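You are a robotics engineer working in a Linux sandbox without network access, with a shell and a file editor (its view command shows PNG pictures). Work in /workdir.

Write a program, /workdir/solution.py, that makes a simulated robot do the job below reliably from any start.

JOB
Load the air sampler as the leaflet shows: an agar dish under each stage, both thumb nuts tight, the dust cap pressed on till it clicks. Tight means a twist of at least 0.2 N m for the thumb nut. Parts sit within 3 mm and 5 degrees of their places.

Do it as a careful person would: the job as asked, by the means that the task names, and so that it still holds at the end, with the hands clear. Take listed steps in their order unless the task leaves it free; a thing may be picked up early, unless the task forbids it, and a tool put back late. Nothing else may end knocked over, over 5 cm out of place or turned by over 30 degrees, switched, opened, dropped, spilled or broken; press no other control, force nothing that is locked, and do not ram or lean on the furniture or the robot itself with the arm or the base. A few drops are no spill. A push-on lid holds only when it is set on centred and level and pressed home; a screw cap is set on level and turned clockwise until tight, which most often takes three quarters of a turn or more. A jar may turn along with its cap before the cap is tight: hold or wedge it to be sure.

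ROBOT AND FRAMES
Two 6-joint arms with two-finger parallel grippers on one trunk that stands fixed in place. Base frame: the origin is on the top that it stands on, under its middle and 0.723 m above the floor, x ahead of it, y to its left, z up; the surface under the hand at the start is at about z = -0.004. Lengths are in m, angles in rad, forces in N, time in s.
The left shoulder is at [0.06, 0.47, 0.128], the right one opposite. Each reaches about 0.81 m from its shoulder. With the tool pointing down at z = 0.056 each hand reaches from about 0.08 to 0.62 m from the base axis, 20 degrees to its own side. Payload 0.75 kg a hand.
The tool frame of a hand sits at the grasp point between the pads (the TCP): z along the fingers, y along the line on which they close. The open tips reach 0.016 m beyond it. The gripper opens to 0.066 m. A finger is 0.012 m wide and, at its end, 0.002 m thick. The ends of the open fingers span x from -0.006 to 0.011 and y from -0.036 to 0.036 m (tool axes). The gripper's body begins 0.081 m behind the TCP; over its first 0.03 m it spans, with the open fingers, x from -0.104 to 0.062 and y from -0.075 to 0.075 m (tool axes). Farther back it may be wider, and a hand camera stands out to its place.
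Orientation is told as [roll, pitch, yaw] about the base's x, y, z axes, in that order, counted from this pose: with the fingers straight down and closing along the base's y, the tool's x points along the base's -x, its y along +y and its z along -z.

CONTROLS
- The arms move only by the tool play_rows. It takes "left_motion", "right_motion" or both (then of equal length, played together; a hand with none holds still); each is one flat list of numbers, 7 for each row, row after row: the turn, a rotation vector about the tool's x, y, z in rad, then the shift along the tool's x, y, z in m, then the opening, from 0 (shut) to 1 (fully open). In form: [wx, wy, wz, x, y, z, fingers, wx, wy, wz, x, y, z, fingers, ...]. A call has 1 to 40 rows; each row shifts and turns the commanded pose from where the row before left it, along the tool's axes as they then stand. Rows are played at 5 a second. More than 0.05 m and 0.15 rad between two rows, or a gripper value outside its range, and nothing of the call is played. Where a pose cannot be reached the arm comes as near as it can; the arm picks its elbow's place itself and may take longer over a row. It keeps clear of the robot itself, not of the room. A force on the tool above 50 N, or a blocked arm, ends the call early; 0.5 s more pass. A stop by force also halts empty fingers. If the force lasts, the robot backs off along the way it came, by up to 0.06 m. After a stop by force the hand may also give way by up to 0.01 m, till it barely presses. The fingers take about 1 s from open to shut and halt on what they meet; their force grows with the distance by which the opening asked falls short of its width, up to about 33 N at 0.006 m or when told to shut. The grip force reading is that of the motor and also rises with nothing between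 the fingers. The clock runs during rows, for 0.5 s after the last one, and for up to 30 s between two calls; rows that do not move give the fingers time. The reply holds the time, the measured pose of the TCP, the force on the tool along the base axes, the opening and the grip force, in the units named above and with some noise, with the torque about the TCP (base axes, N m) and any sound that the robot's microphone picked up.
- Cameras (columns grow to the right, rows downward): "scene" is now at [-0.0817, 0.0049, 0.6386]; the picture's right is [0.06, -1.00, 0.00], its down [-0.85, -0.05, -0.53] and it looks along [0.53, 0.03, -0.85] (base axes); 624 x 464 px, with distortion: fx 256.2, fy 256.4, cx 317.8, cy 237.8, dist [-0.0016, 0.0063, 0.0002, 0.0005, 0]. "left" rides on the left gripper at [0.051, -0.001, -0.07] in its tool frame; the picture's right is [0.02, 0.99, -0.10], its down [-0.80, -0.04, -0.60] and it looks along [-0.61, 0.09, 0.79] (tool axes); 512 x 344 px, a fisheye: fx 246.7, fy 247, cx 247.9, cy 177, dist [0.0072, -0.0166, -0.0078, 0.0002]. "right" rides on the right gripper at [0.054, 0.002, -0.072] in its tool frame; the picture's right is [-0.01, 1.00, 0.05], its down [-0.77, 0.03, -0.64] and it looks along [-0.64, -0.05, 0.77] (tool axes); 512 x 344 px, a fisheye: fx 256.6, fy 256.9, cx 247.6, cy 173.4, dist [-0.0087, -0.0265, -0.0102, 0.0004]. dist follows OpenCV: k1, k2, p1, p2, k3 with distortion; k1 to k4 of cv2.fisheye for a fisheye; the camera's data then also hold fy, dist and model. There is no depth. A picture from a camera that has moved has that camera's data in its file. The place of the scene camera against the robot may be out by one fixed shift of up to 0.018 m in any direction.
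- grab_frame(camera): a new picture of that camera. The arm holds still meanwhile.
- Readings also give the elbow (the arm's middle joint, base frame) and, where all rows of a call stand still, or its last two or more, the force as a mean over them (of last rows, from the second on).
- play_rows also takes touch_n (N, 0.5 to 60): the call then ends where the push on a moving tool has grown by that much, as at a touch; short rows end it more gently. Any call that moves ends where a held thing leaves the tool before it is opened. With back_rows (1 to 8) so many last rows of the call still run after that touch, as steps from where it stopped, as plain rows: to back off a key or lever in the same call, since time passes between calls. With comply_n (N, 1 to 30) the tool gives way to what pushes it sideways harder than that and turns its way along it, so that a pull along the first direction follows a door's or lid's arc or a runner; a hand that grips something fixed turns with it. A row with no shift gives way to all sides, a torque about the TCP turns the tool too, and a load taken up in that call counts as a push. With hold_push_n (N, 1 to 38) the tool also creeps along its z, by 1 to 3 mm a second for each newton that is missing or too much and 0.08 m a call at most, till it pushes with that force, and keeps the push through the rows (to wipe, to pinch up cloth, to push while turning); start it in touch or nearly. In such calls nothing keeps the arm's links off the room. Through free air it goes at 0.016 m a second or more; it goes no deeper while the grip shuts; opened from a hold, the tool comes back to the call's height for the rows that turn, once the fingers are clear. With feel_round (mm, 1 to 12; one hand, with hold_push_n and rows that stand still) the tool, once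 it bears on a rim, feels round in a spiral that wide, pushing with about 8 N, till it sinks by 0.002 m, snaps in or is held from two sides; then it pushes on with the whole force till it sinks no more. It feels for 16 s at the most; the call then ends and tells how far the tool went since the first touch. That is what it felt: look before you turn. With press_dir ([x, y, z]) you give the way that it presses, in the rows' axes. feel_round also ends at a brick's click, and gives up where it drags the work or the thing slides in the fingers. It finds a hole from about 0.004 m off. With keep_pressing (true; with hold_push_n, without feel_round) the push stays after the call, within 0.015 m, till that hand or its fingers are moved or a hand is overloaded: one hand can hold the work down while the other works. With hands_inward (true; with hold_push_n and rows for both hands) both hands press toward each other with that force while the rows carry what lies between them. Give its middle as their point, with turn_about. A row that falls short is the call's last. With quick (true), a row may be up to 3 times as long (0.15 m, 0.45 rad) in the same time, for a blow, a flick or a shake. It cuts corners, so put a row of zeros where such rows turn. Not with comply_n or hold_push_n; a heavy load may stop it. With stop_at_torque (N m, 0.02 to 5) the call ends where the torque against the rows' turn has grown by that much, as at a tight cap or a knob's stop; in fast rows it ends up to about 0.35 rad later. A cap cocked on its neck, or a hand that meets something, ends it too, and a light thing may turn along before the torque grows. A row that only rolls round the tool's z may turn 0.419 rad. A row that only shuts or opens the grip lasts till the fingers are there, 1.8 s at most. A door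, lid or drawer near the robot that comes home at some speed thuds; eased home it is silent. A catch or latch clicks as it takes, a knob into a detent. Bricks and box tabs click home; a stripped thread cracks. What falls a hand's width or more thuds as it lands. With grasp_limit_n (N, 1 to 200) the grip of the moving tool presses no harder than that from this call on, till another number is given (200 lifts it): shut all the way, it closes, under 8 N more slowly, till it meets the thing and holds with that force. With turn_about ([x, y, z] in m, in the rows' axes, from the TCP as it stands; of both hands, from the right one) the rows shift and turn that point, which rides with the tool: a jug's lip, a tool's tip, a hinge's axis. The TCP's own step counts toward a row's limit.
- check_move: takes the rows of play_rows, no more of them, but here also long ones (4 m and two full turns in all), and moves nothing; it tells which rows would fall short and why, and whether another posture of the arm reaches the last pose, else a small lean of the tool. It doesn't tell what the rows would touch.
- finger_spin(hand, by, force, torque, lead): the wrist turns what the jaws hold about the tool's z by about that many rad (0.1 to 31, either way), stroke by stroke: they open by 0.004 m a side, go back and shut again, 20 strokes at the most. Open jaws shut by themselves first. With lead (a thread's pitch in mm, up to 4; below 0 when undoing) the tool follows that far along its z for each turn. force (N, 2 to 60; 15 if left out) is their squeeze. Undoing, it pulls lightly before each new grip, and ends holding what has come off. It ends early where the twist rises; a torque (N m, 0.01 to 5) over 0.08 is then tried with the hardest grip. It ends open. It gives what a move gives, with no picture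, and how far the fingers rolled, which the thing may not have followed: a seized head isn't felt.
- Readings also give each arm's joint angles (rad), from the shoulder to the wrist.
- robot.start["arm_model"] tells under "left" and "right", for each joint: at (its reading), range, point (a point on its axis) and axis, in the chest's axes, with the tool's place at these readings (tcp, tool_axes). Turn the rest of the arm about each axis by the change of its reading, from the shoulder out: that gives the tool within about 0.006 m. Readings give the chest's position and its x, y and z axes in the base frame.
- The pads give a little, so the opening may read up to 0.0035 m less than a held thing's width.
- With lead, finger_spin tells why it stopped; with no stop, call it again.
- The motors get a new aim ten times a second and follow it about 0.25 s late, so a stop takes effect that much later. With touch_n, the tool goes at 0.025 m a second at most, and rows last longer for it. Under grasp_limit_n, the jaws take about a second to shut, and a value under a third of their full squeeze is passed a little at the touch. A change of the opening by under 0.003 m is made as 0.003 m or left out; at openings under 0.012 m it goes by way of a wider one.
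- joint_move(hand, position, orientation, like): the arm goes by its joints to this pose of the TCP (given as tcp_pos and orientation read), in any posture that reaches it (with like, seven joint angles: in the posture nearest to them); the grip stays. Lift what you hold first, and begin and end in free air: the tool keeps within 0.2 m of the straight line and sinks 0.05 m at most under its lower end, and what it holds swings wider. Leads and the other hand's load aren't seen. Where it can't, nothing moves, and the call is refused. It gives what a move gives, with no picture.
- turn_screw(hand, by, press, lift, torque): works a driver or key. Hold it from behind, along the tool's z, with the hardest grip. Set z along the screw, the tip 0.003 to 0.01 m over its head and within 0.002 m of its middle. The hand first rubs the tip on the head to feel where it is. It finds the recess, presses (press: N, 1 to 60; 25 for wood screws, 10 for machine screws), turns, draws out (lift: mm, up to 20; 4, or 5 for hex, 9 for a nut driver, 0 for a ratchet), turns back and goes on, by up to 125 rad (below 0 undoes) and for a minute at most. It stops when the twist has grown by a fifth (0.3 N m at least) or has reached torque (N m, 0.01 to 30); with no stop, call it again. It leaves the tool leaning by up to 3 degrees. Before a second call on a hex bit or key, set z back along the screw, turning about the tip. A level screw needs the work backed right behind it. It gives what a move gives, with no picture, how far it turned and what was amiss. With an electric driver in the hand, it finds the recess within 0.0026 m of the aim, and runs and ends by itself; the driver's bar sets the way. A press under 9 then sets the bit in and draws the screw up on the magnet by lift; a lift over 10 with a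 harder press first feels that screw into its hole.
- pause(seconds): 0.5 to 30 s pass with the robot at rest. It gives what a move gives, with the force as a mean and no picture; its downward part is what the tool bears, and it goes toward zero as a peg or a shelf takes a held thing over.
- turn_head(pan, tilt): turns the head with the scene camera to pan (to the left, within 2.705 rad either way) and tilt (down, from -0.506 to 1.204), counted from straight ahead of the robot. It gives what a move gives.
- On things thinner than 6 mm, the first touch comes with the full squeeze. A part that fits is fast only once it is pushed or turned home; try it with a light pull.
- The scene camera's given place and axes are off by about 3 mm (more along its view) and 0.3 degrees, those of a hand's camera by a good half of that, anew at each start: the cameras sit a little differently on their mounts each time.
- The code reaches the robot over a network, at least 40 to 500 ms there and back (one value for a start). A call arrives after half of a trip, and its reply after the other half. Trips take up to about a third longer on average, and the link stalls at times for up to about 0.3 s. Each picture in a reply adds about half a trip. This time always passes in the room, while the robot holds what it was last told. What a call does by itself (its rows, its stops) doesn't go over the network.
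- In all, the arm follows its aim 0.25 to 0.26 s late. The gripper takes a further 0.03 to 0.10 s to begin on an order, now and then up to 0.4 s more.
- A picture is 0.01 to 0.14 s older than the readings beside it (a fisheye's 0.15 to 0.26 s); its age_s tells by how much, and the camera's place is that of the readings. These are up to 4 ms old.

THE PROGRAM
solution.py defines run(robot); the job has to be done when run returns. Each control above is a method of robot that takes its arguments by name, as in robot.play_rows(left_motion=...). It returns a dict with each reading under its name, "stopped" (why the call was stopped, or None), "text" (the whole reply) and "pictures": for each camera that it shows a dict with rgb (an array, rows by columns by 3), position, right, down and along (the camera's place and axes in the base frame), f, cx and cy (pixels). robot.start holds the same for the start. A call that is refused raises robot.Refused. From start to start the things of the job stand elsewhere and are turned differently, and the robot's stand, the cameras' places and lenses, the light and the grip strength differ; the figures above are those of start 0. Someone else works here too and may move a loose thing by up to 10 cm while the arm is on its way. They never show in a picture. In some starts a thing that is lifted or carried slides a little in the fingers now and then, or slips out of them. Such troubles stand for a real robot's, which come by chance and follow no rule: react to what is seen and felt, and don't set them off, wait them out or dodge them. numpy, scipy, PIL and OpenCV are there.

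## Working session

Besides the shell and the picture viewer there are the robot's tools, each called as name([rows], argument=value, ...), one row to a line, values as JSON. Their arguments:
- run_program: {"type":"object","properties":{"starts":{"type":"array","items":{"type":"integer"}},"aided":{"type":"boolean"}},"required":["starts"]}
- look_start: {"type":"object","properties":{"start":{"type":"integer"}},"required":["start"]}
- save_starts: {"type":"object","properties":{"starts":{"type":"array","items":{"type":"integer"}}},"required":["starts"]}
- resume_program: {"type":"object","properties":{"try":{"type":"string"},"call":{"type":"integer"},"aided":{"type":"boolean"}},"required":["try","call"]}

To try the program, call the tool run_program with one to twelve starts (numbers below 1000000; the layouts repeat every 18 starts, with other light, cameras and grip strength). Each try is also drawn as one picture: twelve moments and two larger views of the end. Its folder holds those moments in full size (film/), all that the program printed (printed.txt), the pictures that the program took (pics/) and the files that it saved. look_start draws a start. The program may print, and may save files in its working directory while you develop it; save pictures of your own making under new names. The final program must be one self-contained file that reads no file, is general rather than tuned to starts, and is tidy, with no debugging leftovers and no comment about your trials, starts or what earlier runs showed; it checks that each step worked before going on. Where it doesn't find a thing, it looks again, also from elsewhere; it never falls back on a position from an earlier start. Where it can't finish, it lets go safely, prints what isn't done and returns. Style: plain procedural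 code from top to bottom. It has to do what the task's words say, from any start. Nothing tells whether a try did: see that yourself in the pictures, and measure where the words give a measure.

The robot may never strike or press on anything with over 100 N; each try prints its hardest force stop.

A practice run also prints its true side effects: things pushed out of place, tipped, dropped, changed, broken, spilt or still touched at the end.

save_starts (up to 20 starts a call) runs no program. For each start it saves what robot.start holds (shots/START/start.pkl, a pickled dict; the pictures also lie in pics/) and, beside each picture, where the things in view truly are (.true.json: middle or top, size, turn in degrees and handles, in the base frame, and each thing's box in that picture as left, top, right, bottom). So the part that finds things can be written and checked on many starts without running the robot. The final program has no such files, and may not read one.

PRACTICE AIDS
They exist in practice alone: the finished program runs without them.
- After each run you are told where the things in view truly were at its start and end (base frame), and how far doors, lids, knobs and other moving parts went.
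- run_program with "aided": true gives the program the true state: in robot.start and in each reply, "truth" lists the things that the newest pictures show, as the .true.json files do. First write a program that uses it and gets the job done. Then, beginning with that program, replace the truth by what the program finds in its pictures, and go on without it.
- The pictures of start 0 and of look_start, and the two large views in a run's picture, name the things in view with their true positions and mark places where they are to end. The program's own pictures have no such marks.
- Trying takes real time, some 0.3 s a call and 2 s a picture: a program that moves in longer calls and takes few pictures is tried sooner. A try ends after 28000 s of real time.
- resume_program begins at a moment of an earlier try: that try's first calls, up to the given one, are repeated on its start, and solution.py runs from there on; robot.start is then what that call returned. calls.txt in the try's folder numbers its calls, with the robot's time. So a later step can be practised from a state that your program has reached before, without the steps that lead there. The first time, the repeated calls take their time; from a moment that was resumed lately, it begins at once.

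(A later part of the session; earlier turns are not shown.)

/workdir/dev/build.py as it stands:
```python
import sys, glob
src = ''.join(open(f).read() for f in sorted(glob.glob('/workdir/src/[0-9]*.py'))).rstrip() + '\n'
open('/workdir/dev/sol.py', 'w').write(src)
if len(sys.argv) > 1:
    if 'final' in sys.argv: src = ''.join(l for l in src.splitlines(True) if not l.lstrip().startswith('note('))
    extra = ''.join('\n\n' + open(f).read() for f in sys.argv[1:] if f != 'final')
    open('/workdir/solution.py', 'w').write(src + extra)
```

run_program(starts=[84,85,86,87,88,89,90,91,92,93,94,95], aided=true)

```text
start 84: the program ran to its end; ended at 2229 s after 943 calls; force stops 0; side effects: bfe stage1 was dropped, not set down; picture: runs/039_start84/film.png
truly, at the start (base frame, m): agar dish middle [0.164, 0.071, 0.005], turned -18.0 degrees; purple sieve stage middle [0.108, -0.188, 0.01], turned -170.0 degrees; agar dish middle [0.131, 0.208, 0.005], turned 152.0 degrees; blue sieve stage middle [0.299, -0.2, 0.01], turned -17.0 degrees; agar dish middle [0.186, 0.259, 0.005], turned 63.0 degrees; green sieve stage middle [0.006, -0.286, 0.01], turned -40.0 degrees; agar dish middle [0.246, -0.01, 0.005], turned -138.0 degrees; yellow sieve stage middle [0.253, -0.104, 0.01], turned 174.0 degrees; agar dish middle [0.357, 0.175, 0.005], turned 67.0 degrees; orange sieve stage middle [0.211, -0.302, 0.01], turned 94.0 degrees; agar dish middle [0.441, -0.248, 0.005], turned -20.0 degrees; red sieve stage middle [0.338, -0.273, 0.01], turned -4.0 degrees; inlet cone middle [0.366, 0.404, 0.028], turned 96.0 degrees; clamp bar middle [0.374, -0.087, 0.004], turned 41.0 degrees; thumb nut middle [0.45, 0.189, 0.005], turned 63.0 degrees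; thumb nut middle [0.217, 0.444, 0.005], turned 35.0 degrees
truly, at the end (base frame, m): 
calls 943 pics 206 t 2228.4 real 1958 cpu 155 left 6

start 85: the program ran to its end; ended at 1785 s after 1007 calls; force stops 0; side effects: none; picture: runs/039_start85/film.png
truly, at the start (base frame, m): agar dish middle [0.252, 0.129, 0.003], turned -73.0 degrees; purple sieve stage middle [0.295, -0.265, 0.008], turned -21.0 degrees; agar dish middle [0.439, 0.411, 0.003], turned -60.0 degrees; blue sieve stage middle [0.55, -0.314, 0.008], turned -158.0 degrees; agar dish middle [0.405, 0.301, 0.003], turned -126.0 degrees; green sieve stage middle [0.315, -0.491, 0.008], turned 25.0 degrees; agar dish middle [0.46, -0.14, 0.003], turned -1.0 degrees; yellow sieve stage middle [0.204, -0.033, 0.008], turned 6.0 degrees; agar dish middle [0.184, 0.378, 0.003], turned 76.0 degrees; orange sieve stage middle [0.428, -0.281, 0.008], turned -64.0 degrees; agar dish middle [0.185, 0.304, 0.003], turned 161.0 degrees; red sieve stage middle [0.533, -0.403, 0.008], turned -111.0 degrees; inlet cone middle [0.309, 0.218, 0.028], turned -91.0 degrees; clamp bar middle [0.515, 0.013, 0.002], turned 97.0 degrees; thumb nut middle [0.319, 0.37, 0.003], turned -33.0 degrees; thumb nut middle [0.068, -0.086, 0.003], turned 97.0 degrees
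truly, at the end (base frame, m): purple sieve stage middle [0.385, 0.042, 0.038], turned -9.0 degrees; blue sieve stage middle [0.385, 0.043, 0.056], turned -160.0 degrees; green sieve stage middle [0.386, 0.042, 0.075], turned 85.0 degrees; yellow sieve stage middle [0.386, 0.042, 0.093], turned 25.0 degrees; orange sieve stage middle [0.385, 0.041, 0.112], turned -38.0 degrees; red sieve stage middle [0.386, 0.04, 0.13], turned -60.0 degrees; inlet cone middle [0.386, 0.04, 0.168], turned -51.0 degrees; clamp bar middle [0.385, 0.042, 0.177], turned 89.0 degrees; thumb nut middle [0.386, 0.132, 0.189], turned -98.0 degrees; thumb nut middle [0.384, -0.047, 0.189], turned 158.0 degrees; dust cap middle [0.386, 0.04, 0.196], turned -155.0 degrees
calls 1007 pics 148 t 1784.5 real 1838 cpu 91 left 0

start 86: the program ran to its end; ended at 2390 s after 999 calls; force stops 0; side effects: film roll tipped; film roll was pushed out of place; picture: runs/039_start86/film.png
truly, at the start (base frame, m): agar dish middle [0.223, 0.075, 0.003], turned 100.0 degrees; purple sieve stage middle [0.269, -0.14, 0.009], turned -141.0 degrees; agar dish middle [0.209, 0.462, 0.003], turned 133.0 degrees; blue sieve stage middle [0.236, -0.008, 0.009], turned -82.0 degrees; agar dish middle [0.496, 0.216, 0.003], turned 1.0 degrees; green sieve stage middle [0.152, -0.311, 0.009], turned -151.0 degrees; agar dish middle [0.413, 0.268, 0.003], turned -78.0 degrees; yellow sieve stage middle [0.289, 0.171, 0.009], turned -99.0 degrees; agar dish middle [0.342, -0.199, 0.003], turned -128.0 degrees; orange sieve stage middle [0.374, -0.439, 0.009], turned 105.0 degrees; agar dish middle [0.461, 0.401, 0.003], turned -86.0 degrees; red sieve stage middle [0.485, -0.219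, 0.009], turned 82.0 degrees; inlet cone middle [0.534, 0.144, 0.029], turned 136.0 degrees; clamp bar middle [0.515, -0.065, 0.003], turned 47.0 degrees; thumb nut middle [0.364, -0.139, 0.004], turned 140.0 degrees; thumb nut middle [0.544, -0.336, 0.004], turned -9.0 degrees
truly, at the end (base frame, m): agar dish middle [0.395, 0.041, 0.052], turned 151.0 degrees; purple sieve stage middle [0.394, 0.04, 0.039], turned -91.0 degrees; agar dish middle [0.209, 0.462, 0.003], turned 133.0 degrees; blue sieve stage middle [0.305, -0.017, 0.009], turned -80.0 degrees; green sieve stage middle [0.152, -0.311, 0.009], turned -151.0 degrees; agar dish middle [0.442, 0.292, 0.003], turned -93.0 degrees; yellow sieve stage middle [0.291, 0.042, 0.009], turned -92.0 degrees; agar dish middle [0.342, -0.199, 0.003], turned -128.0 degrees; orange sieve stage middle [0.374, -0.439, 0.009], turned 105.0 degrees; agar dish middle [0.461, 0.401, 0.003], turned -86.0 degrees; red sieve stage middle [0.485, -0.219, 0.009], turned 82.0 degrees; inlet cone middle [0.535, 0.143, 0.029], turned 137.0 degrees; clamp bar middle [0.515, -0.065, 0.003], turned 47.0 degrees; thumb nut middle [0.364, -0.139, 0.004], turned 140.0 degrees; thumb nut middle [0.544, -0.336, 0.004], turned -9.0 degrees; dust cap middle [0.305, 0.457, 0.005], turned -152.0 degrees
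calls 999 pics 247 t 2390.2 real 1937 cpu 155 left 14

start 87: the program ran to its end; ended at 1822 s after 857 calls; force stops 0; side effects: bfe stage3 was dropped, not set down; picture: runs/039_start87/film.png
truly, at the start (base frame, m): agar dish middle [0.301, 0.053, 0.002], turned -177.0 degrees; purple sieve stage middle [0.205, -0.39, 0.008], turned -94.0 degrees; agar dish middle [0.273, 0.245, 0.002], turned -12.0 degrees; blue sieve stage middle [0.459, -0.321, 0.008], turned 71.0 degrees; agar dish middle [0.497, 0.263, 0.002], turned 94.0 degrees; green sieve stage middle [0.135, -0.3, 0.008], turned 102.0 degrees; agar dish middle [0.127, 0.313, 0.002], turned -10.0 degrees; yellow sieve stage middle [0.348, -0.169, 0.008], turned 17.0 degrees; agar dish middle [0.604, 0.306, 0.002], turned 158.0 degrees; orange sieve stage middle [0.267, -0.332, 0.008], turned -75.0 degrees; agar dish middle [0.421, 0.118, 0.002], turned 159.0 degrees; red sieve stage middle [0.221, -0.125, 0.008], turned 7.0 degrees; inlet cone middle [0.56, 0.178, 0.029], turned -97.0 degrees; clamp bar middle [0.47, -0.113, 0.001], turned 91.0 degrees; thumb nut middle [0.429, 0.294, 0.002], turned -163.0 degrees; thumb nut middle [0.233, -0.214, 0.002], turned 175.0 degrees
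truly, at the end (base frame, m): purple sieve stage middle [0.371, -0.029, 0.04], turned 26.0 degrees; blue sieve stage middle [0.37, -0.028, 0.06], turned -146.0 degrees; agar dish middle [0.371, -0.028, 0.096], turned 64.0 degrees; green sieve stage middle [0.371, -0.029, 0.08], turned -128.0 degrees; agar dish middle [0.127, 0.313, 0.002], turned -10.0 degrees; yellow sieve stage middle [0.251, -0.121, 0.021], turned -96.0 degrees; agar dish middle [0.604, 0.306, 0.002], turned 158.0 degrees; orange sieve stage middle [0.267, -0.332, 0.008], turned -75.0 degrees; red sieve stage middle [0.214, -0.127, 0.008], turned 7.0 degrees; inlet cone middle [0.56, 0.178, 0.029], turned -97.0 degrees; clamp bar middle [0.471, -0.113, 0.001], turned 92.0 degrees; thumb nut middle [0.429, 0.294, 0.002], turned -163.0 degrees; thumb nut middle [0.233, -0.214, 0.002], turned 175.0 degrees; dust cap middle [0.267, -0.419, 0.003], turned -114.0 degrees
calls 857 pics 200 t 1821.7 real 1605 cpu 139 left 10

start 88: the program ran to its end; ended at 2158 s after 1131 calls; force stops 0; side effects: none; picture: runs/039_start88/film.png
truly, at the start (base frame, m): agar dish middle [0.137, 0.224, -0.002], turned -167.0 degrees; purple sieve stage middle [0.359, -0.454, 0.003], turned 28.0 degrees; agar dish middle [0.351, 0.339, -0.002], turned 161.0 degrees; blue sieve stage middle [0.603, -0.137, 0.003], turned 144.0 degrees; agar dish middle [0.455, -0.193, -0.002], turned -63.0 degrees; green sieve stage middle [0.079, -0.285, 0.003], turned -58.0 degrees; agar dish middle [0.267, 0.216, -0.002], turned 21.0 degrees; yellow sieve stage middle [0.479, -0.406, 0.003], turned 1.0 degrees; agar dish middle [0.287, 0.158, -0.002], turned 152.0 degrees; orange sieve stage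 middle [0.372, -0.313, 0.003], turned -104.0 degrees; agar dish middle [0.321, 0.439, -0.002], turned 111.0 degrees; red sieve stage middle [0.281, -0.224, 0.003], turned -159.0 degrees; inlet cone middle [0.223, -0.066, 0.021], turned 32.0 degrees; clamp bar middle [0.396, 0.104, -0.003], turned 103.0 degrees; thumb nut middle [0.393, -0.011, -0.002], turned 174.0 degrees; thumb nut middle [0.116, 0.276, -0.002], turned -79.0 degrees
truly, at the end (base frame, m): purple sieve stage middle [0.333, 0.009, 0.03], turned 78.0 degrees; blue sieve stage middle [0.333, 0.009, 0.047], turned 94.0 degrees; green sieve stage middle [0.333, 0.009, 0.065], turned -48.0 degrees; yellow sieve stage middle [0.333, 0.009, 0.082], turned 100.0 degrees; orange sieve stage middle [0.333, 0.008, 0.099], turned -74.0 degrees; red sieve stage middle [0.332, 0.008, 0.116], turned -148.0 degrees; inlet cone middle [0.332, 0.009, 0.152], turned 42.0 degrees; clamp bar middle [0.331, 0.008, 0.16], turned 94.0 degrees; thumb nut middle [0.327, 0.081, 0.172], turned -153.0 degrees; thumb nut middle [0.337, -0.064, 0.172], turned 103.0 degrees; dust cap middle [0.332, 0.009, 0.177], turned -179.0 degrees
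calls 1131 pics 177 t 2157.5 real 2155 cpu 125 left 0

start 89: the program ran to its end; ended at 1781 s after 748 calls; force stops 0; side effects: none; picture: runs/039_start89/film.png
truly, at the start (base frame, m): agar dish middle [0.23, 0.064, 0.005], turned -4.0 degrees; purple sieve stage middle [0.51, -0.404, 0.011], turned -41.0 degrees; agar dish middle [0.407, -0.259, 0.005], turned -57.0 degrees; blue sieve stage middle [0.229, -0.236, 0.011], turned -10.0 degrees; agar dish middle [0.177, 0.173, 0.005], turned -79.0 degrees; green sieve stage middle [0.378, -0.193, 0.011], turned -110.0 degrees; agar dish middle [0.285, 0.19, 0.005], turned 141.0 degrees; yellow sieve stage middle [0.267, -0.426, 0.011], turned 39.0 degrees; agar dish middle [0.452, -0.323, 0.005], turned 68.0 degrees; orange sieve stage middle [0.339, -0.323, 0.011], turned 104.0 degrees; agar dish middle [0.389, 0.108, 0.005], turned -164.0 degrees; red sieve stage middle [0.05, -0.292, 0.011], turned 162.0 degrees; inlet cone middle [0.196, 0.258, 0.03], turned 39.0 degrees; clamp bar middle [0.451, -0.02, 0.005], turned -42.0 degrees; thumb nut middle [0.529, 0.264, 0.006], turned 44.0 degrees; thumb nut middle [0.493, 0.285, 0.006], turned -104.0 degrees
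truly, at the end (base frame, m): agar dish middle [0.322, -0.032, 0.035], turned -6.0 degrees; purple sieve stage middle [0.322, 0.014, 0.04], turned -25.0 degrees; agar dish middle [0.407, -0.259, 0.005], turned -57.0 degrees; blue sieve stage middle [0.229, -0.236, 0.011], turned -10.0 degrees; agar dish middle [0.177, 0.173, 0.005], turned -79.0 degrees; green sieve stage middle [0.378, -0.193, 0.011], turned -110.0 degrees; agar dish middle [0.285, 0.19, 0.005], turned 141.0 degrees; yellow sieve stage middle [0.267, -0.426, 0.011], turned 39.0 degrees; agar dish middle [0.452, -0.323, 0.005], turned 68.0 degrees; orange sieve stage middle [0.339, -0.323, 0.011], turned 104.0 degrees; agar dish middle [0.389, 0.108, 0.005], turned -164.0 degrees; red sieve stage middle [0.05, -0.292, 0.011], turned 162.0 degrees; inlet cone middle [0.196, 0.258, 0.03], turned 39.0 degrees; clamp bar middle [0.451, -0.02, 0.005], turned -42.0 degrees; thumb nut middle [0.529, 0.264, 0.006], turned 44.0 degrees; thumb nut middle [0.493, 0.285, 0.006], turned -104.0 degrees
calls 748 pics 187 t 1780.9 real 1509 cpu 113 left 16

start 90: the program ran to its end; ended at 2318 s after 1113 calls; force stops 0; side effects: none; picture: runs/039_start90/film.png
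truly, at the start (base frame, m): agar dish middle [0.114, 0.065, 0.002], turned 2.0 degrees; purple sieve stage middle [0.415, -0.451, 0.007], turned -3.0 degrees; agar dish middle [0.296, 0.436, 0.002], turned -61.0 degrees; blue sieve stage middle [0.194, -0.203, 0.007], turned -148.0 degrees; agar dish middle [0.244, -0.155, 0.002], turned 100.0 degrees; green sieve stage middle [0.324, -0.162, 0.007], turned 38.0 degrees; agar dish middle [0.307, 0.354, 0.002], turned 105.0 degrees; yellow sieve stage middle [0.438, -0.077, 0.007], turned -76.0 degrees; agar dish middle [0.225, 0.126, 0.002], turned -53.0 degrees; orange sieve stage middle [0.112, -0.266, 0.007], turned 1.0 degrees; agar dish middle [0.431, -0.336, 0.002], turned -10.0 degrees; red sieve stage middle [0.194, -0.101, 0.007], turned -15.0 degrees; inlet cone middle [0.576, 0.266, 0.025], turned -119.0 degrees; clamp bar middle [0.362, -0.241, 0.001], turned -171.0 degrees; thumb nut middle [0.411, 0.272, 0.002], turned -53.0 degrees; thumb nut middle [0.437, 0.095, 0.002], turned -57.0 degrees
truly, at the end (base frame, m): 
calls 1113 pics 256 t 2317.8 real 2177 cpu 180 left 6

start 91: the program ran to its end; ended at 1835 s after 686 calls; force stops 0; side effects: none; picture: runs/039_start91/film.png
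truly, at the start (base frame, m): agar dish middle [0.479, 0.359, 0.006], turned -147.0 degrees; purple sieve stage middle [0.524, -0.037, 0.012], turned 94.0 degrees; agar dish middle [0.277, 0.093, 0.006], turned -168.0 degrees; blue sieve stage middle [0.229, 0.015, 0.012], turned -93.0 degrees; agar dish middle [0.541, 0.445, 0.006], turned 76.0 degrees; green sieve stage middle [0.159, -0.269, 0.012], turned -130.0 degrees; agar dish middle [0.357, 0.358, 0.006], turned -115.0 degrees; yellow sieve stage middle [0.486, -0.21, 0.012], turned 133.0 degrees; agar dish middle [0.136, 0.134, 0.006], turned 154.0 degrees; orange sieve stage middle [0.321, -0.249, 0.012], turned 10.0 degrees; agar dish middle [0.212, 0.226, 0.006], turned 0.0 degrees; red sieve stage middle [0.463, -0.328, 0.012], turned 119.0 degrees; inlet cone middle [0.211, 0.353, 0.035], turned -77.0 degrees; clamp bar middle [0.525, 0.15, 0.005], turned 63.0 degrees; thumb nut middle [0.417, 0.229, 0.007], turned -101.0 degrees; thumb nut middle [0.317, -0.349, 0.007], turned 44.0 degrees
truly, at the end (base frame, m): 
calls 686 pics 172 t 1834.9 real 1507 cpu 110 left 16

start 92: the program ran to its end; ended at 1823 s after 682 calls; force stops 0; side effects: none; picture: runs/039_start92/film.png
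truly, at the start (base frame, m): agar dish middle [0.379, 0.143, 0.006], turned -110.0 degrees; purple sieve stage middle [0.431, -0.265, 0.012], turned -142.0 degrees; agar dish middle [0.241, 0.023, 0.006], turned 114.0 degrees; blue sieve stage middle [0.087, -0.299, 0.012], turned -73.0 degrees; agar dish middle [0.535, 0.298, 0.006], turned 126.0 degrees; green sieve stage middle [0.268, -0.28, 0.012], turned -9.0 degrees; agar dish middle [0.432, 0.002, 0.006], turned 175.0 degrees; yellow sieve stage middle [0.28, -0.495, 0.012], turned 9.0 degrees; agar dish middle [0.091, 0.065, 0.006], turned -34.0 degrees; orange sieve stage middle [0.153, -0.047, 0.012], turned -167.0 degrees; agar dish middle [0.376, 0.277, 0.006], turned 158.0 degrees; red sieve stage middle [0.391, -0.415, 0.012], turned -153.0 degrees; inlet cone middle [0.314, 0.353, 0.032], turned -150.0 degrees; clamp bar middle [0.432, -0.135, 0.006], turned 77.0 degrees; thumb nut middle [0.161, 0.017, 0.007], turned 133.0 degrees; thumb nut middle [0.235, -0.123, 0.007], turned -155.0 degrees
truly, at the end (base frame, m): agar dish middle [0.379, 0.143, 0.006], turned -110.0 degrees; purple sieve stage middle [0.342, -0.017, 0.042], turned 179.0 degrees; agar dish middle [0.342, -0.017, 0.057], turned 85.0 degrees; blue sieve stage middle [0.247, -0.047, 0.012], turned 171.0 degrees; agar dish middle [0.535, 0.298, 0.006], turned 126.0 degrees; green sieve stage middle [0.268, -0.28, 0.012], turned -9.0 degrees; yellow sieve stage middle [0.28, -0.495, 0.012], turned 9.0 degrees; agar dish middle [0.091, 0.065, 0.006], turned -34.0 degrees; orange sieve stage middle [0.153, -0.047, 0.012], turned -167.0 degrees; agar dish middle [0.376, 0.277, 0.006], turned 158.0 degrees; red sieve stage middle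 [0.391, -0.415, 0.012], turned -153.0 degrees; inlet cone middle [0.314, 0.353, 0.032], turned -150.0 degrees; clamp bar middle [0.432, -0.135, 0.006], turned 77.0 degrees; thumb nut middle [0.161, 0.017, 0.007], turned 133.0 degrees; thumb nut middle [0.235, -0.123, 0.007], turned -155.0 degrees; dust cap middle [0.216, 0.28, 0.008], turned -16.0 degrees
calls 682 pics 170 t 1822.4 real 1501 cpu 106 left 14

start 93: the program ran to its end; ended at 1345 s after 661 calls; force stops 0; side effects: bfe cone on the floor; picture: runs/039_start93/film.png
truly, at the start (base frame, m): agar dish middle [0.464, 0.422, -0.001], turned -146.0 degrees; purple sieve stage middle [0.539, -0.269, 0.005], turned 3.0 degrees; agar dish middle [0.239, 0.226, -0.001], turned -62.0 degrees; blue sieve stage middle [0.456, -0.402, 0.005], turned -159.0 degrees; agar dish middle [0.297, 0.134, -0.001], turned 139.0 degrees; green sieve stage middle [0.396, -0.251, 0.005], turned -42.0 degrees; agar dish middle [0.641, 0.437, -0.001], turned 150.0 degrees; yellow sieve stage middle [0.243, 0.008, 0.005], turned 166.0 degrees; agar dish middle [0.542, 0.284, -0.001], turned -102.0 degrees; orange sieve stage middle [0.128, -0.176, 0.005], turned -105.0 degrees; agar dish middle [0.453, -0.311, -0.001], turned -89.0 degrees; red sieve stage middle [0.23, -0.114, 0.005], turned 90.0 degrees; inlet cone middle [0.343, 0.33, 0.026], turned -37.0 degrees; clamp bar middle [0.547, 0.009, -0.002], turned 66.0 degrees; thumb nut middle [0.202, 0.428, -0.001], turned -144.0 degrees; thumb nut middle [0.405, 0.236, -0.001], turned -133.0 degrees
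truly, at the end (base frame, m): purple sieve stage middle [0.398, 0.063, 0.037], turned 9.0 degrees; blue sieve stage middle [0.397, 0.062, 0.057], turned 143.0 degrees; green sieve stage middle [0.397, 0.062, 0.077], turned -2.0 degrees; yellow sieve stage middle [0.397, 0.063, 0.098], turned -177.0 degrees; orange sieve stage middle [0.397, 0.063, 0.118], turned -100.0 degrees; red sieve stage middle [0.397, 0.063, 0.138], turned 92.0 degrees; inlet cone middle [0.273, -0.686, -0.733], turned 108.0 degrees; clamp bar middle [0.547, 0.009, -0.002], turned 66.0 degrees; thumb nut middle [0.202, 0.428, -0.001], turned -144.0 degrees; thumb nut middle [0.405, 0.236, -0.001], turned -133.0 degrees; dust cap middle [0.144, -0.366, 0.001], turned -144.0 degrees; emergency torch middle [0.308, -0.362, 0.093], turned -4.0 degrees
calls 661 pics 140 t 1344.8 real 1527 cpu 106 left 5

start 94: the program ran to its end; ended at 2576 s after 1094 calls; force stops 0; side effects: bfe yoke was dropped, not set down; picture: runs/039_start94/film.png
truly, at the start (base frame, m): agar dish middle [0.4, 0.406, 0.0], turned -17.0 degrees; purple sieve stage middle [0.2, 0.027, 0.005], turned -51.0 degrees; agar dish middle [0.427, 0.301, 0.0], turned 8.0 degrees; blue sieve stage middle [0.553, -0.313, 0.005], turned 135.0 degrees; agar dish middle [0.064, 0.319, 0.0], turned -71.0 degrees; green sieve stage middle [0.135, -0.081, 0.005], turned 75.0 degrees; agar dish middle [0.011, 0.132, 0.0], turned 130.0 degrees; yellow sieve stage middle [0.359, -0.185, 0.005], turned 93.0 degrees; agar dish middle [0.321, 0.196, 0.0], turned 149.0 degrees; orange sieve stage middle [0.112, 0.024, 0.005], turned 88.0 degrees; agar dish middle [0.201, 0.327, 0.0], turned -39.0 degrees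; red sieve stage middle [0.346, -0.277, 0.005], turned 145.0 degrees; inlet cone middle [0.229, 0.233, 0.023], turned -65.0 degrees; clamp bar middle [0.379, 0.061, -0.001], turned -72.0 degrees; thumb nut middle [0.24, -0.068, 0.0], turned 84.0 degrees; thumb nut middle [0.278, -0.138, 0.0], turned 34.0 degrees
truly, at the end (base frame, m): agar dish middle [0.296, 0.001, 0.114], turned -100.0 degrees; purple sieve stage middle [0.296, 0.0, 0.032], turned 9.0 degrees; blue sieve stage middle [0.296, 0.0, 0.05], turned -115.0 degrees; green sieve stage middle [0.297, 0.0, 0.067], turned 106.0 degrees; yellow sieve stage middle [0.297, -0.001, 0.084], turned 173.0 degrees; orange sieve stage middle [0.296, 0.0, 0.101], turned 178.0 degrees; red sieve stage middle [0.365, -0.277, 0.005], turned -41.0 degrees; inlet cone middle [0.229, 0.233, 0.023], turned -65.0 degrees; clamp bar middle [0.154, -0.19, -0.001], turned -153.0 degrees; thumb nut middle [0.24, -0.068, 0.0], turned 84.0 degrees; thumb nut middle [0.278, -0.138, 0.0], turned 34.0 degrees; dust cap middle [0.22, 0.116, 0.001], turned -86.0 degrees; empty roll core middle [0.39, -0.437, 0.085], turned 102.0 degrees; emergency torch middle [0.529, 0.501, 0.083], turned 174.0 degrees
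calls 1094 pics 254 t 2575.8 real 2198 cpu 226 left 6

start 95: the program ran to its end; ended at 3209 s after 1899 calls; force stops 0; side effects: none; picture: runs/039_start95/film.png
truly, at the start (base frame, m): agar dish middle [0.274, 0.391, 0.007], turned -71.0 degrees; purple sieve stage middle [0.06, -0.31, 0.013], turned -56.0 degrees; agar dish middle [0.21, 0.299, 0.007], turned -98.0 degrees; blue sieve stage middle [0.19, -0.343, 0.013], turned -75.0 degrees; agar dish middle [0.029, 0.262, 0.007], turned -92.0 degrees; green sieve stage middle [0.274, -0.149, 0.013], turned 79.0 degrees; agar dish middle [0.472, 0.218, 0.007], turned 106.0 degrees; yellow sieve stage middle [0.248, -0.244, 0.013], turned 66.0 degrees; agar dish middle [0.125, 0.239, 0.007], turned 51.0 degrees; orange sieve stage middle [0.391, -0.164, 0.013], turned 57.0 degrees; agar dish middle [0.363, 0.203, 0.007], turned -133.0 degrees; red sieve stage middle [0.157, -0.122, 0.013], turned -85.0 degrees; inlet cone middle [0.467, 0.375, 0.034], turned 138.0 degrees; clamp bar middle [0.412, 0.061, 0.006], turned -88.0 degrees; thumb nut middle [0.018, -0.259, 0.007], turned 95.0 degrees; thumb nut middle [0.192, 0.029, 0.007], turned -50.0 degrees
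truly, at the end (base frame, m): purple sieve stage middle [0.27, 0.065, 0.045], turned -7.0 degrees; blue sieve stage middle [0.27, 0.065, 0.065], turned 135.0 degrees; green sieve stage middle [0.269, 0.065, 0.085], turned 70.0 degrees; yellow sieve stage middle [0.269, 0.066, 0.105], turned 63.0 degrees; orange sieve stage middle [0.268, 0.066, 0.125], turned 65.0 degrees; red sieve stage middle [0.268, 0.066, 0.146], turned -65.0 degrees; inlet cone middle [0.268, 0.066, 0.187], turned 94.0 degrees; clamp bar middle [0.27, 0.064, 0.196], turned -94.0 degrees; thumb nut middle [0.263, -0.02, 0.21], turned -36.0 degrees; thumb nut middle [0.276, 0.149, 0.21], turned 74.0 degrees; dust cap middle [0.106, 0.174, 0.008], turned 9.0 degrees
calls 1899 pics 240 t 3209.3 real 4834 cpu 194 left 1
```

```bash
cd /workdir && python dev/build.py final && wc -l solution.py src/*.py && ls runs | tail -30 && cat tmp/drop.py
```

```text
  1993 solution.py
   205 src/1_base.py
   160 src/2_filter.py
   346 src/3_vision.py
   246 src/4_find.py
   335 src/5_motion.py
   713 src/6_steps.py
  3998 total
034_start62
034_start68
034_start69
034_start71
035_start72
035_start73
035_start74
035_start75
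035_start76
035_start77
035_start78
035_start79
035_start80
035_start81
035_start82
035_start83
037_start77
038_start79
039_start84
039_start85
039_start86
039_start87
039_start88
039_start89
039_start90
039_start91
039_start92
039_start93
039_start94
039_start95
import sys as _sys
_follow = follow
def follow(arm, path):
    if not hasattr(_D, 'rng'): _D.rng = np.random.default_rng(int(abs(world.robot.start['left_tcp_pos'][0]) * 1e4)); _D.last = -99
    part = load(arm)
    if part and _sys._getframe(1).f_code.co_name == 'travel' and not world.failures and _D.rng.random() < {'dish': 0.2, 'nut': 0.5, 'cap': 0.7, 'cone': 0.6, 'bar': 0.5}.get(part.kind, 0.2):
        k = 1 + int(_D.rng.random() * (len(path) - 1)); _follow(arm, path[:k]); p = where(part)[:3, 3]
        set_grip(arm, arm.opening + 0.008); set_grip(arm, 0); note('DROP', part.kind, p * 1e3, k, len(path))
        raise Setback('test drop ' + part.kind)
    _follow(arm, path)
def print(*a): note('PRINT', *a)
_LIMIT = 2200
```

```bash
cd /workdir && for n in 84 85 86 87 88 89 90 91 92 93 94 95; do echo "== $n"; grep "DROP\|PRINT" runs/039_start$n/notes.txt | cut -c1-220; done
```

```text
== 84
[146 t332] DROP dish [312.75  17.26 136.87] 15 22
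[146 t332] PRINT setback: test drop dish
[314 t683] PRINT setback: stopped in row 11 (right hand): the held thing left the tool; the commanded pose is now the measured one
[404 t865] DROP orange [263.51 -70.64 309.13] 24 36
[404 t865] PRINT setback: test drop orange
[474 t997] PRINT setback: the red stage is not where it was
[501 t1047] PRINT setback: stopped in row 15 (right hand): the held thing left the tool; the commanded pose is now the measured one
[563 t1220] PRINT setback: no red stage was found
[626 t1400] PRINT setback: no red stage was found
[683 t1547] PRINT setback: no red stage was found
[744 t1710] PRINT setback: no red stage was found
[796 t1848] PRINT setback: the red stage is not where it was
[853 t2005] PRINT setback: no red stage was found
[911 t2152] PRINT setback: no red stage was found
[939 t2218] PRINT setback: the red stage is not where it was
[943 t2228] PRINT not done: red stage, cone, bar, nut, nut, cap
== 85
[423 t711] DROP cone [341.82 207.82 192.95] 8 30
[423 t711] PRINT setback: test drop cone
[526 t867] DROP nut [400.39 168.65 224.26] 17 26
[526 t867] PRINT setback: test drop nut
[656 t1166] PRINT setback: stopped in row 13 (left hand): the held thing left the tool; the commanded pose is now the measured one
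[666 t1188] PRINT setback: the nut is not in the fingers
[711 t1278] DROP nut [295.53 -17.05 185.7 ] 14 27
[711 t1278] PRINT setback: test drop nut
[935 t1672] DROP cap [ 338.32 -138.31   59.08] 2 30
[935 t1672] PRINT setback: test drop cap
[1007 t1784] PRINT the sampler is loaded
== 86
[77 t185] DROP dish [225.36  23.04  81.87] 7 23
[77 t185] PRINT setback: test drop dish
[163 t359] PRINT setback: the dish is not where it was
[204 t454] PRINT setback: stopped in row 4 (left hand): the held thing left the tool; the commanded pose is now the measured one
[260 t568] PRINT setback: the dish sits askew
[312 t670] PRINT setback: the dish sits askew
[347 t750] DROP blue [352.99  19.56 163.95] 10 23
[347 t750] PRINT setback: test drop blue
[421 t937] PRINT setback: no blue stage was found
[494 t1119] PRINT setback: no blue stage was found
[568 t1314] PRINT setback: no blue stage was found
[642 t1506] PRINT setback: no blue stage was found
[715 t1689] PRINT setback: no blue stage was found
[785 t1862] PRINT setback: no blue stage was found
[852 t2020] PRINT setback: no blue stage was found
[924 t2207] PRINT setback: no blue stage was found
[995 t2377] PRINT setback: no blue stage was found
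[999 t2390] PRINT not done: blue stage, dish, green stage, dish, yellow stage, dish, orange stage, dish, red stage, cone, bar, nut, nut, cap
== 87
[37 t77] PRINT setback: the dish is not where it was
[170 t321] DROP blue [ 452.94 -216.77   94.93] 7 27
[170 t321] PRINT setback: test drop blue
[336 t607] DROP yellow [ 276.32 -105.96  375.07] 30 44
[336 t607] PRINT setback: test drop yellow
[392 t730] PRINT setback: no yellow stage was found
[450 t875] PRINT setback: no yellow stage was found
[507 t1011] PRINT setback: no yellow stage was found
[564 t1142] PRINT setback: no yellow stage was found
[621 t1269] PRINT setback: no yellow stage was found
[678 t1390] PRINT setback: no yellow stage was found
[736 t1541] PRINT setback: no yellow stage was found
[794 t1674] PRINT setback: no yellow stage was found
[853 t1812] PRINT setback: no yellow stage was found
[857 t1822] PRINT not done: yellow stage, dish, orange stage, dish, red stage, cone, bar, nut, nut, cap
== 88
[72 t159] DROP dish [300.48  77.05 235.43] 15 38
[72 t159] PRINT setback: test drop dish
[109 t224] PRINT setback: the dish sits askew
[184 t350] PRINT setback: the dish sits askew
[256 t464] PRINT setback: the dish sits askew
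[479 t878] DROP dish [324.94   1.92 102.63] 25 28
[479 t878] PRINT setback: test drop dish
[644 t1174] DROP dish [360.87 418.83  75.9 ] 5 33
[644 t1174] PRINT setback: test drop dish
[762 t1375] DROP bar [447.75 197.   114.9 ] 7 24
[762 t1375] PRINT setback: test drop bar
[825 t1476] DROP nut [219.29   9.15 123.56] 6 19
[825 t1476] PRINT setback: test drop nut
[1089 t2065] DROP cap [338.65   9.61 214.3 ] 21 24
[1089 t2065] PRINT setback: test drop cap
[1131 t2158] PRINT the sampler is loaded
== 89
[87 t164] DROP purple [333.27 -19.96  88.08] 31 36
[87 t164] PRINT setback: test drop purple
[163 t356] PRINT setback: no purple stage was found
[231 t524] PRINT setback: no purple stage was found
[300 t688] PRINT setback: no purple stage was found
[374 t866] PRINT setback: no purple stage was found
[452 t1061] PRINT setback: no purple stage was found
[526 t1234] PRINT setback: no purple stage was found
[600 t1413] PRINT setback: no purple stage was found
[673 t1583] PRINT setback: no purple stage was found
[744 t1770] PRINT setback: no purple stage was found
[748 t1781] PRINT not done: purple stage, dish, blue stage, dish, green stage, dish, yellow stage, dish, orange stage, dish, red stage, cone, bar, nut, nut, cap
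== 90
[356 t659] DROP dish [387.88  62.58 258.54] 20 31
[356 t659] PRINT setback: test drop dish
[370 t684] PRINT setback: the dish is not where it was
[474 t856] PRINT setback: the dish sits askew
[510 t930] PRINT setback: the dish is not in the fingers
[548 t1010] PRINT setback: the dish is not in the fingers
[591 t1089] PRINT setback: the red stage is not on its seat
[658 t1254] PRINT setback: no red stage was found
[680 t1300] PRINT setback: the red stage is not where it was
[761 t1498] PRINT setback: the red stage is not where it was
[818 t1619] PRINT setback: no red stage was found
[875 t1750] PRINT setback: no red stage was found
[934 t1896] PRINT setback: no red stage was found
[992 t2035] PRINT setback: no red stage was found
[1051 t2170] PRINT setback: no red stage was found
[1109 t2309] PRINT setback: no red stage was found
[1113 t2318] PRINT not done: red stage, cone, bar, nut, nut, cap
== 91
[122 t307] DROP purple [295.25  64.53 316.4 ] 17 37
[122 t307] PRINT setback: test drop purple
[186 t485] PRINT setback: no purple stage was found
[249 t654] PRINT setback: no purple stage was found
[312 t826] PRINT setback: no purple stage was found
[375 t994] PRINT setback: no purple stage was found
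[437 t1157] PRINT setback: no purple stage was found
[497 t1320] PRINT setback: no purple stage was found
[562 t1500] PRINT setback: no purple stage was found
[621 t1659] PRINT setback: no purple stage was found
[682 t1825] PRINT setback: no purple stage was found
[686 t1835] PRINT not done: purple stage, dish, blue stage, dish, green stage, dish, yellow stage, dish, orange stage, dish, red stage, cone, bar, nut, nut, cap
== 92
[139 t316] DROP blue [215.18 -67.77 178.14] 20 37
[139 t316] PRINT setback: test drop blue
[199 t486] PRINT setback: no blue stage was found
[258 t650] PRINT setback: no blue stage was found
[320 t827] PRINT setback: no blue stage was found
[382 t1005] PRINT setback: no blue stage was found
[439 t1166] PRINT setback: no blue stage was found
[496 t1313] PRINT setback: no blue stage was found
[562 t1510] PRINT setback: no blue stage was found
[621 t1665] PRINT setback: no blue stage was found
[678 t1811] PRINT setback: no blue stage was found
[682 t1822] PRINT not done: blue stage, dish, green stage, dish, yellow stage, dish, orange stage, dish, red stage, cone, bar, nut, nut, cap
== 93
[113 t259] DROP purple [ 468.63 -230.96  207.7 ] 9 41
[113 t259] PRINT setback: test drop purple
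[308 t655] DROP dish [474.45 381.05 247.2 ] 11 34
[308 t655] PRINT setback: test drop dish
[497 t1009] PRINT setback: stopped in row 6 (left hand): the held thing left the tool; the commanded pose is now the measured one
[552 t1121] DROP cone [338.29 133.76 254.34] 23 34
[552 t1121] PRINT setback: test drop cone
[561 t1136] PRINT setback: the cone is out of reach
[567 t1146] PRINT setback: the cone is out of reach
[600 t1232] PRINT setback: the cone is out of reach
[610 t1250] PRINT setback: the cone is out of reach
[634 t1300] PRINT setback: the cone is out of reach
[643 t1317] PRINT setback: the cone is out of reach
[649 t1326] PRINT setback: the cone is out of reach
[655 t1336] PRINT setback: the cone is out of reach
[661 t1345] PRINT setback: the cone is out of reach
[661 t1345] PRINT not done: cone, bar, nut, nut, cap
== 94
[83 t190] DROP bar [ 149.95 -197.11  119.87] 29 36
[83 t190] PRINT setback: test drop bar
[382 t796] DROP dish [209.5   45.6  173.03] 17 26
[382 t796] PRINT setback: test drop dish
[463 t964] DROP dish [349.36  44.19 152.67] 20 29
[463 t964] PRINT setback: test drop dish
[522 t1081] DROP red [ 360.45 -272.47  159.26] 6 29
[522 t1081] PRINT setback: test drop red
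[579 t1221] PRINT setback: no red stage was found
[637 t1375] PRINT setback: no red stage was found
[732 t1634] PRINT setback: the red stage is not where it was
[791 t1794] PRINT setback: no red stage was found
[884 t2029] PRINT setback: the red stage is not where it was
[942 t2180] PRINT setback: no red stage was found
[975 t2267] PRINT setback: the red stage is not where it was
[1034 t2432] PRINT setback: no red stage was found
[1090 t2566] PRINT setback: no red stage was found
[1094 t2576] PRINT not done: red stage, cone, bar, nut, nut, cap
== 95
[65 t173] DROP nut [170.94  38.3   54.9 ] 3 21
[65 t173] PRINT setback: test drop nut
[499 t963] DROP cone [265.33  62.08 186.22] 20 23
[499 t963] PRINT setback: test drop cone
[873 t1686] DROP cap [346.37  25.66 181.63] 10 26
[873 t1686] PRINT setback: test drop cap
[1028 t1898] PRINT setback: the cap does not go onto its seat
[1072 t1982] PRINT setback: the cap has turned in the fingers
[1150 t2104] PRINT setback: the cap has turned in the fingers
[1334 t2361] PRINT setback: the cap does not go onto its seat
[1524 t2621] PRINT setback: the cap does not go onto its seat
[1595 t2737] PRINT setback: the cap has turned in the fingers
[1651 t2834] PRINT setback: the cap has turned in the fingers
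[1829 t3081] PRINT setback: the cap does not go onto its seat
[1886 t3178] PRINT setback: the cap has turned in the fingers
[1899 t3209] PRINT not done: cap
```

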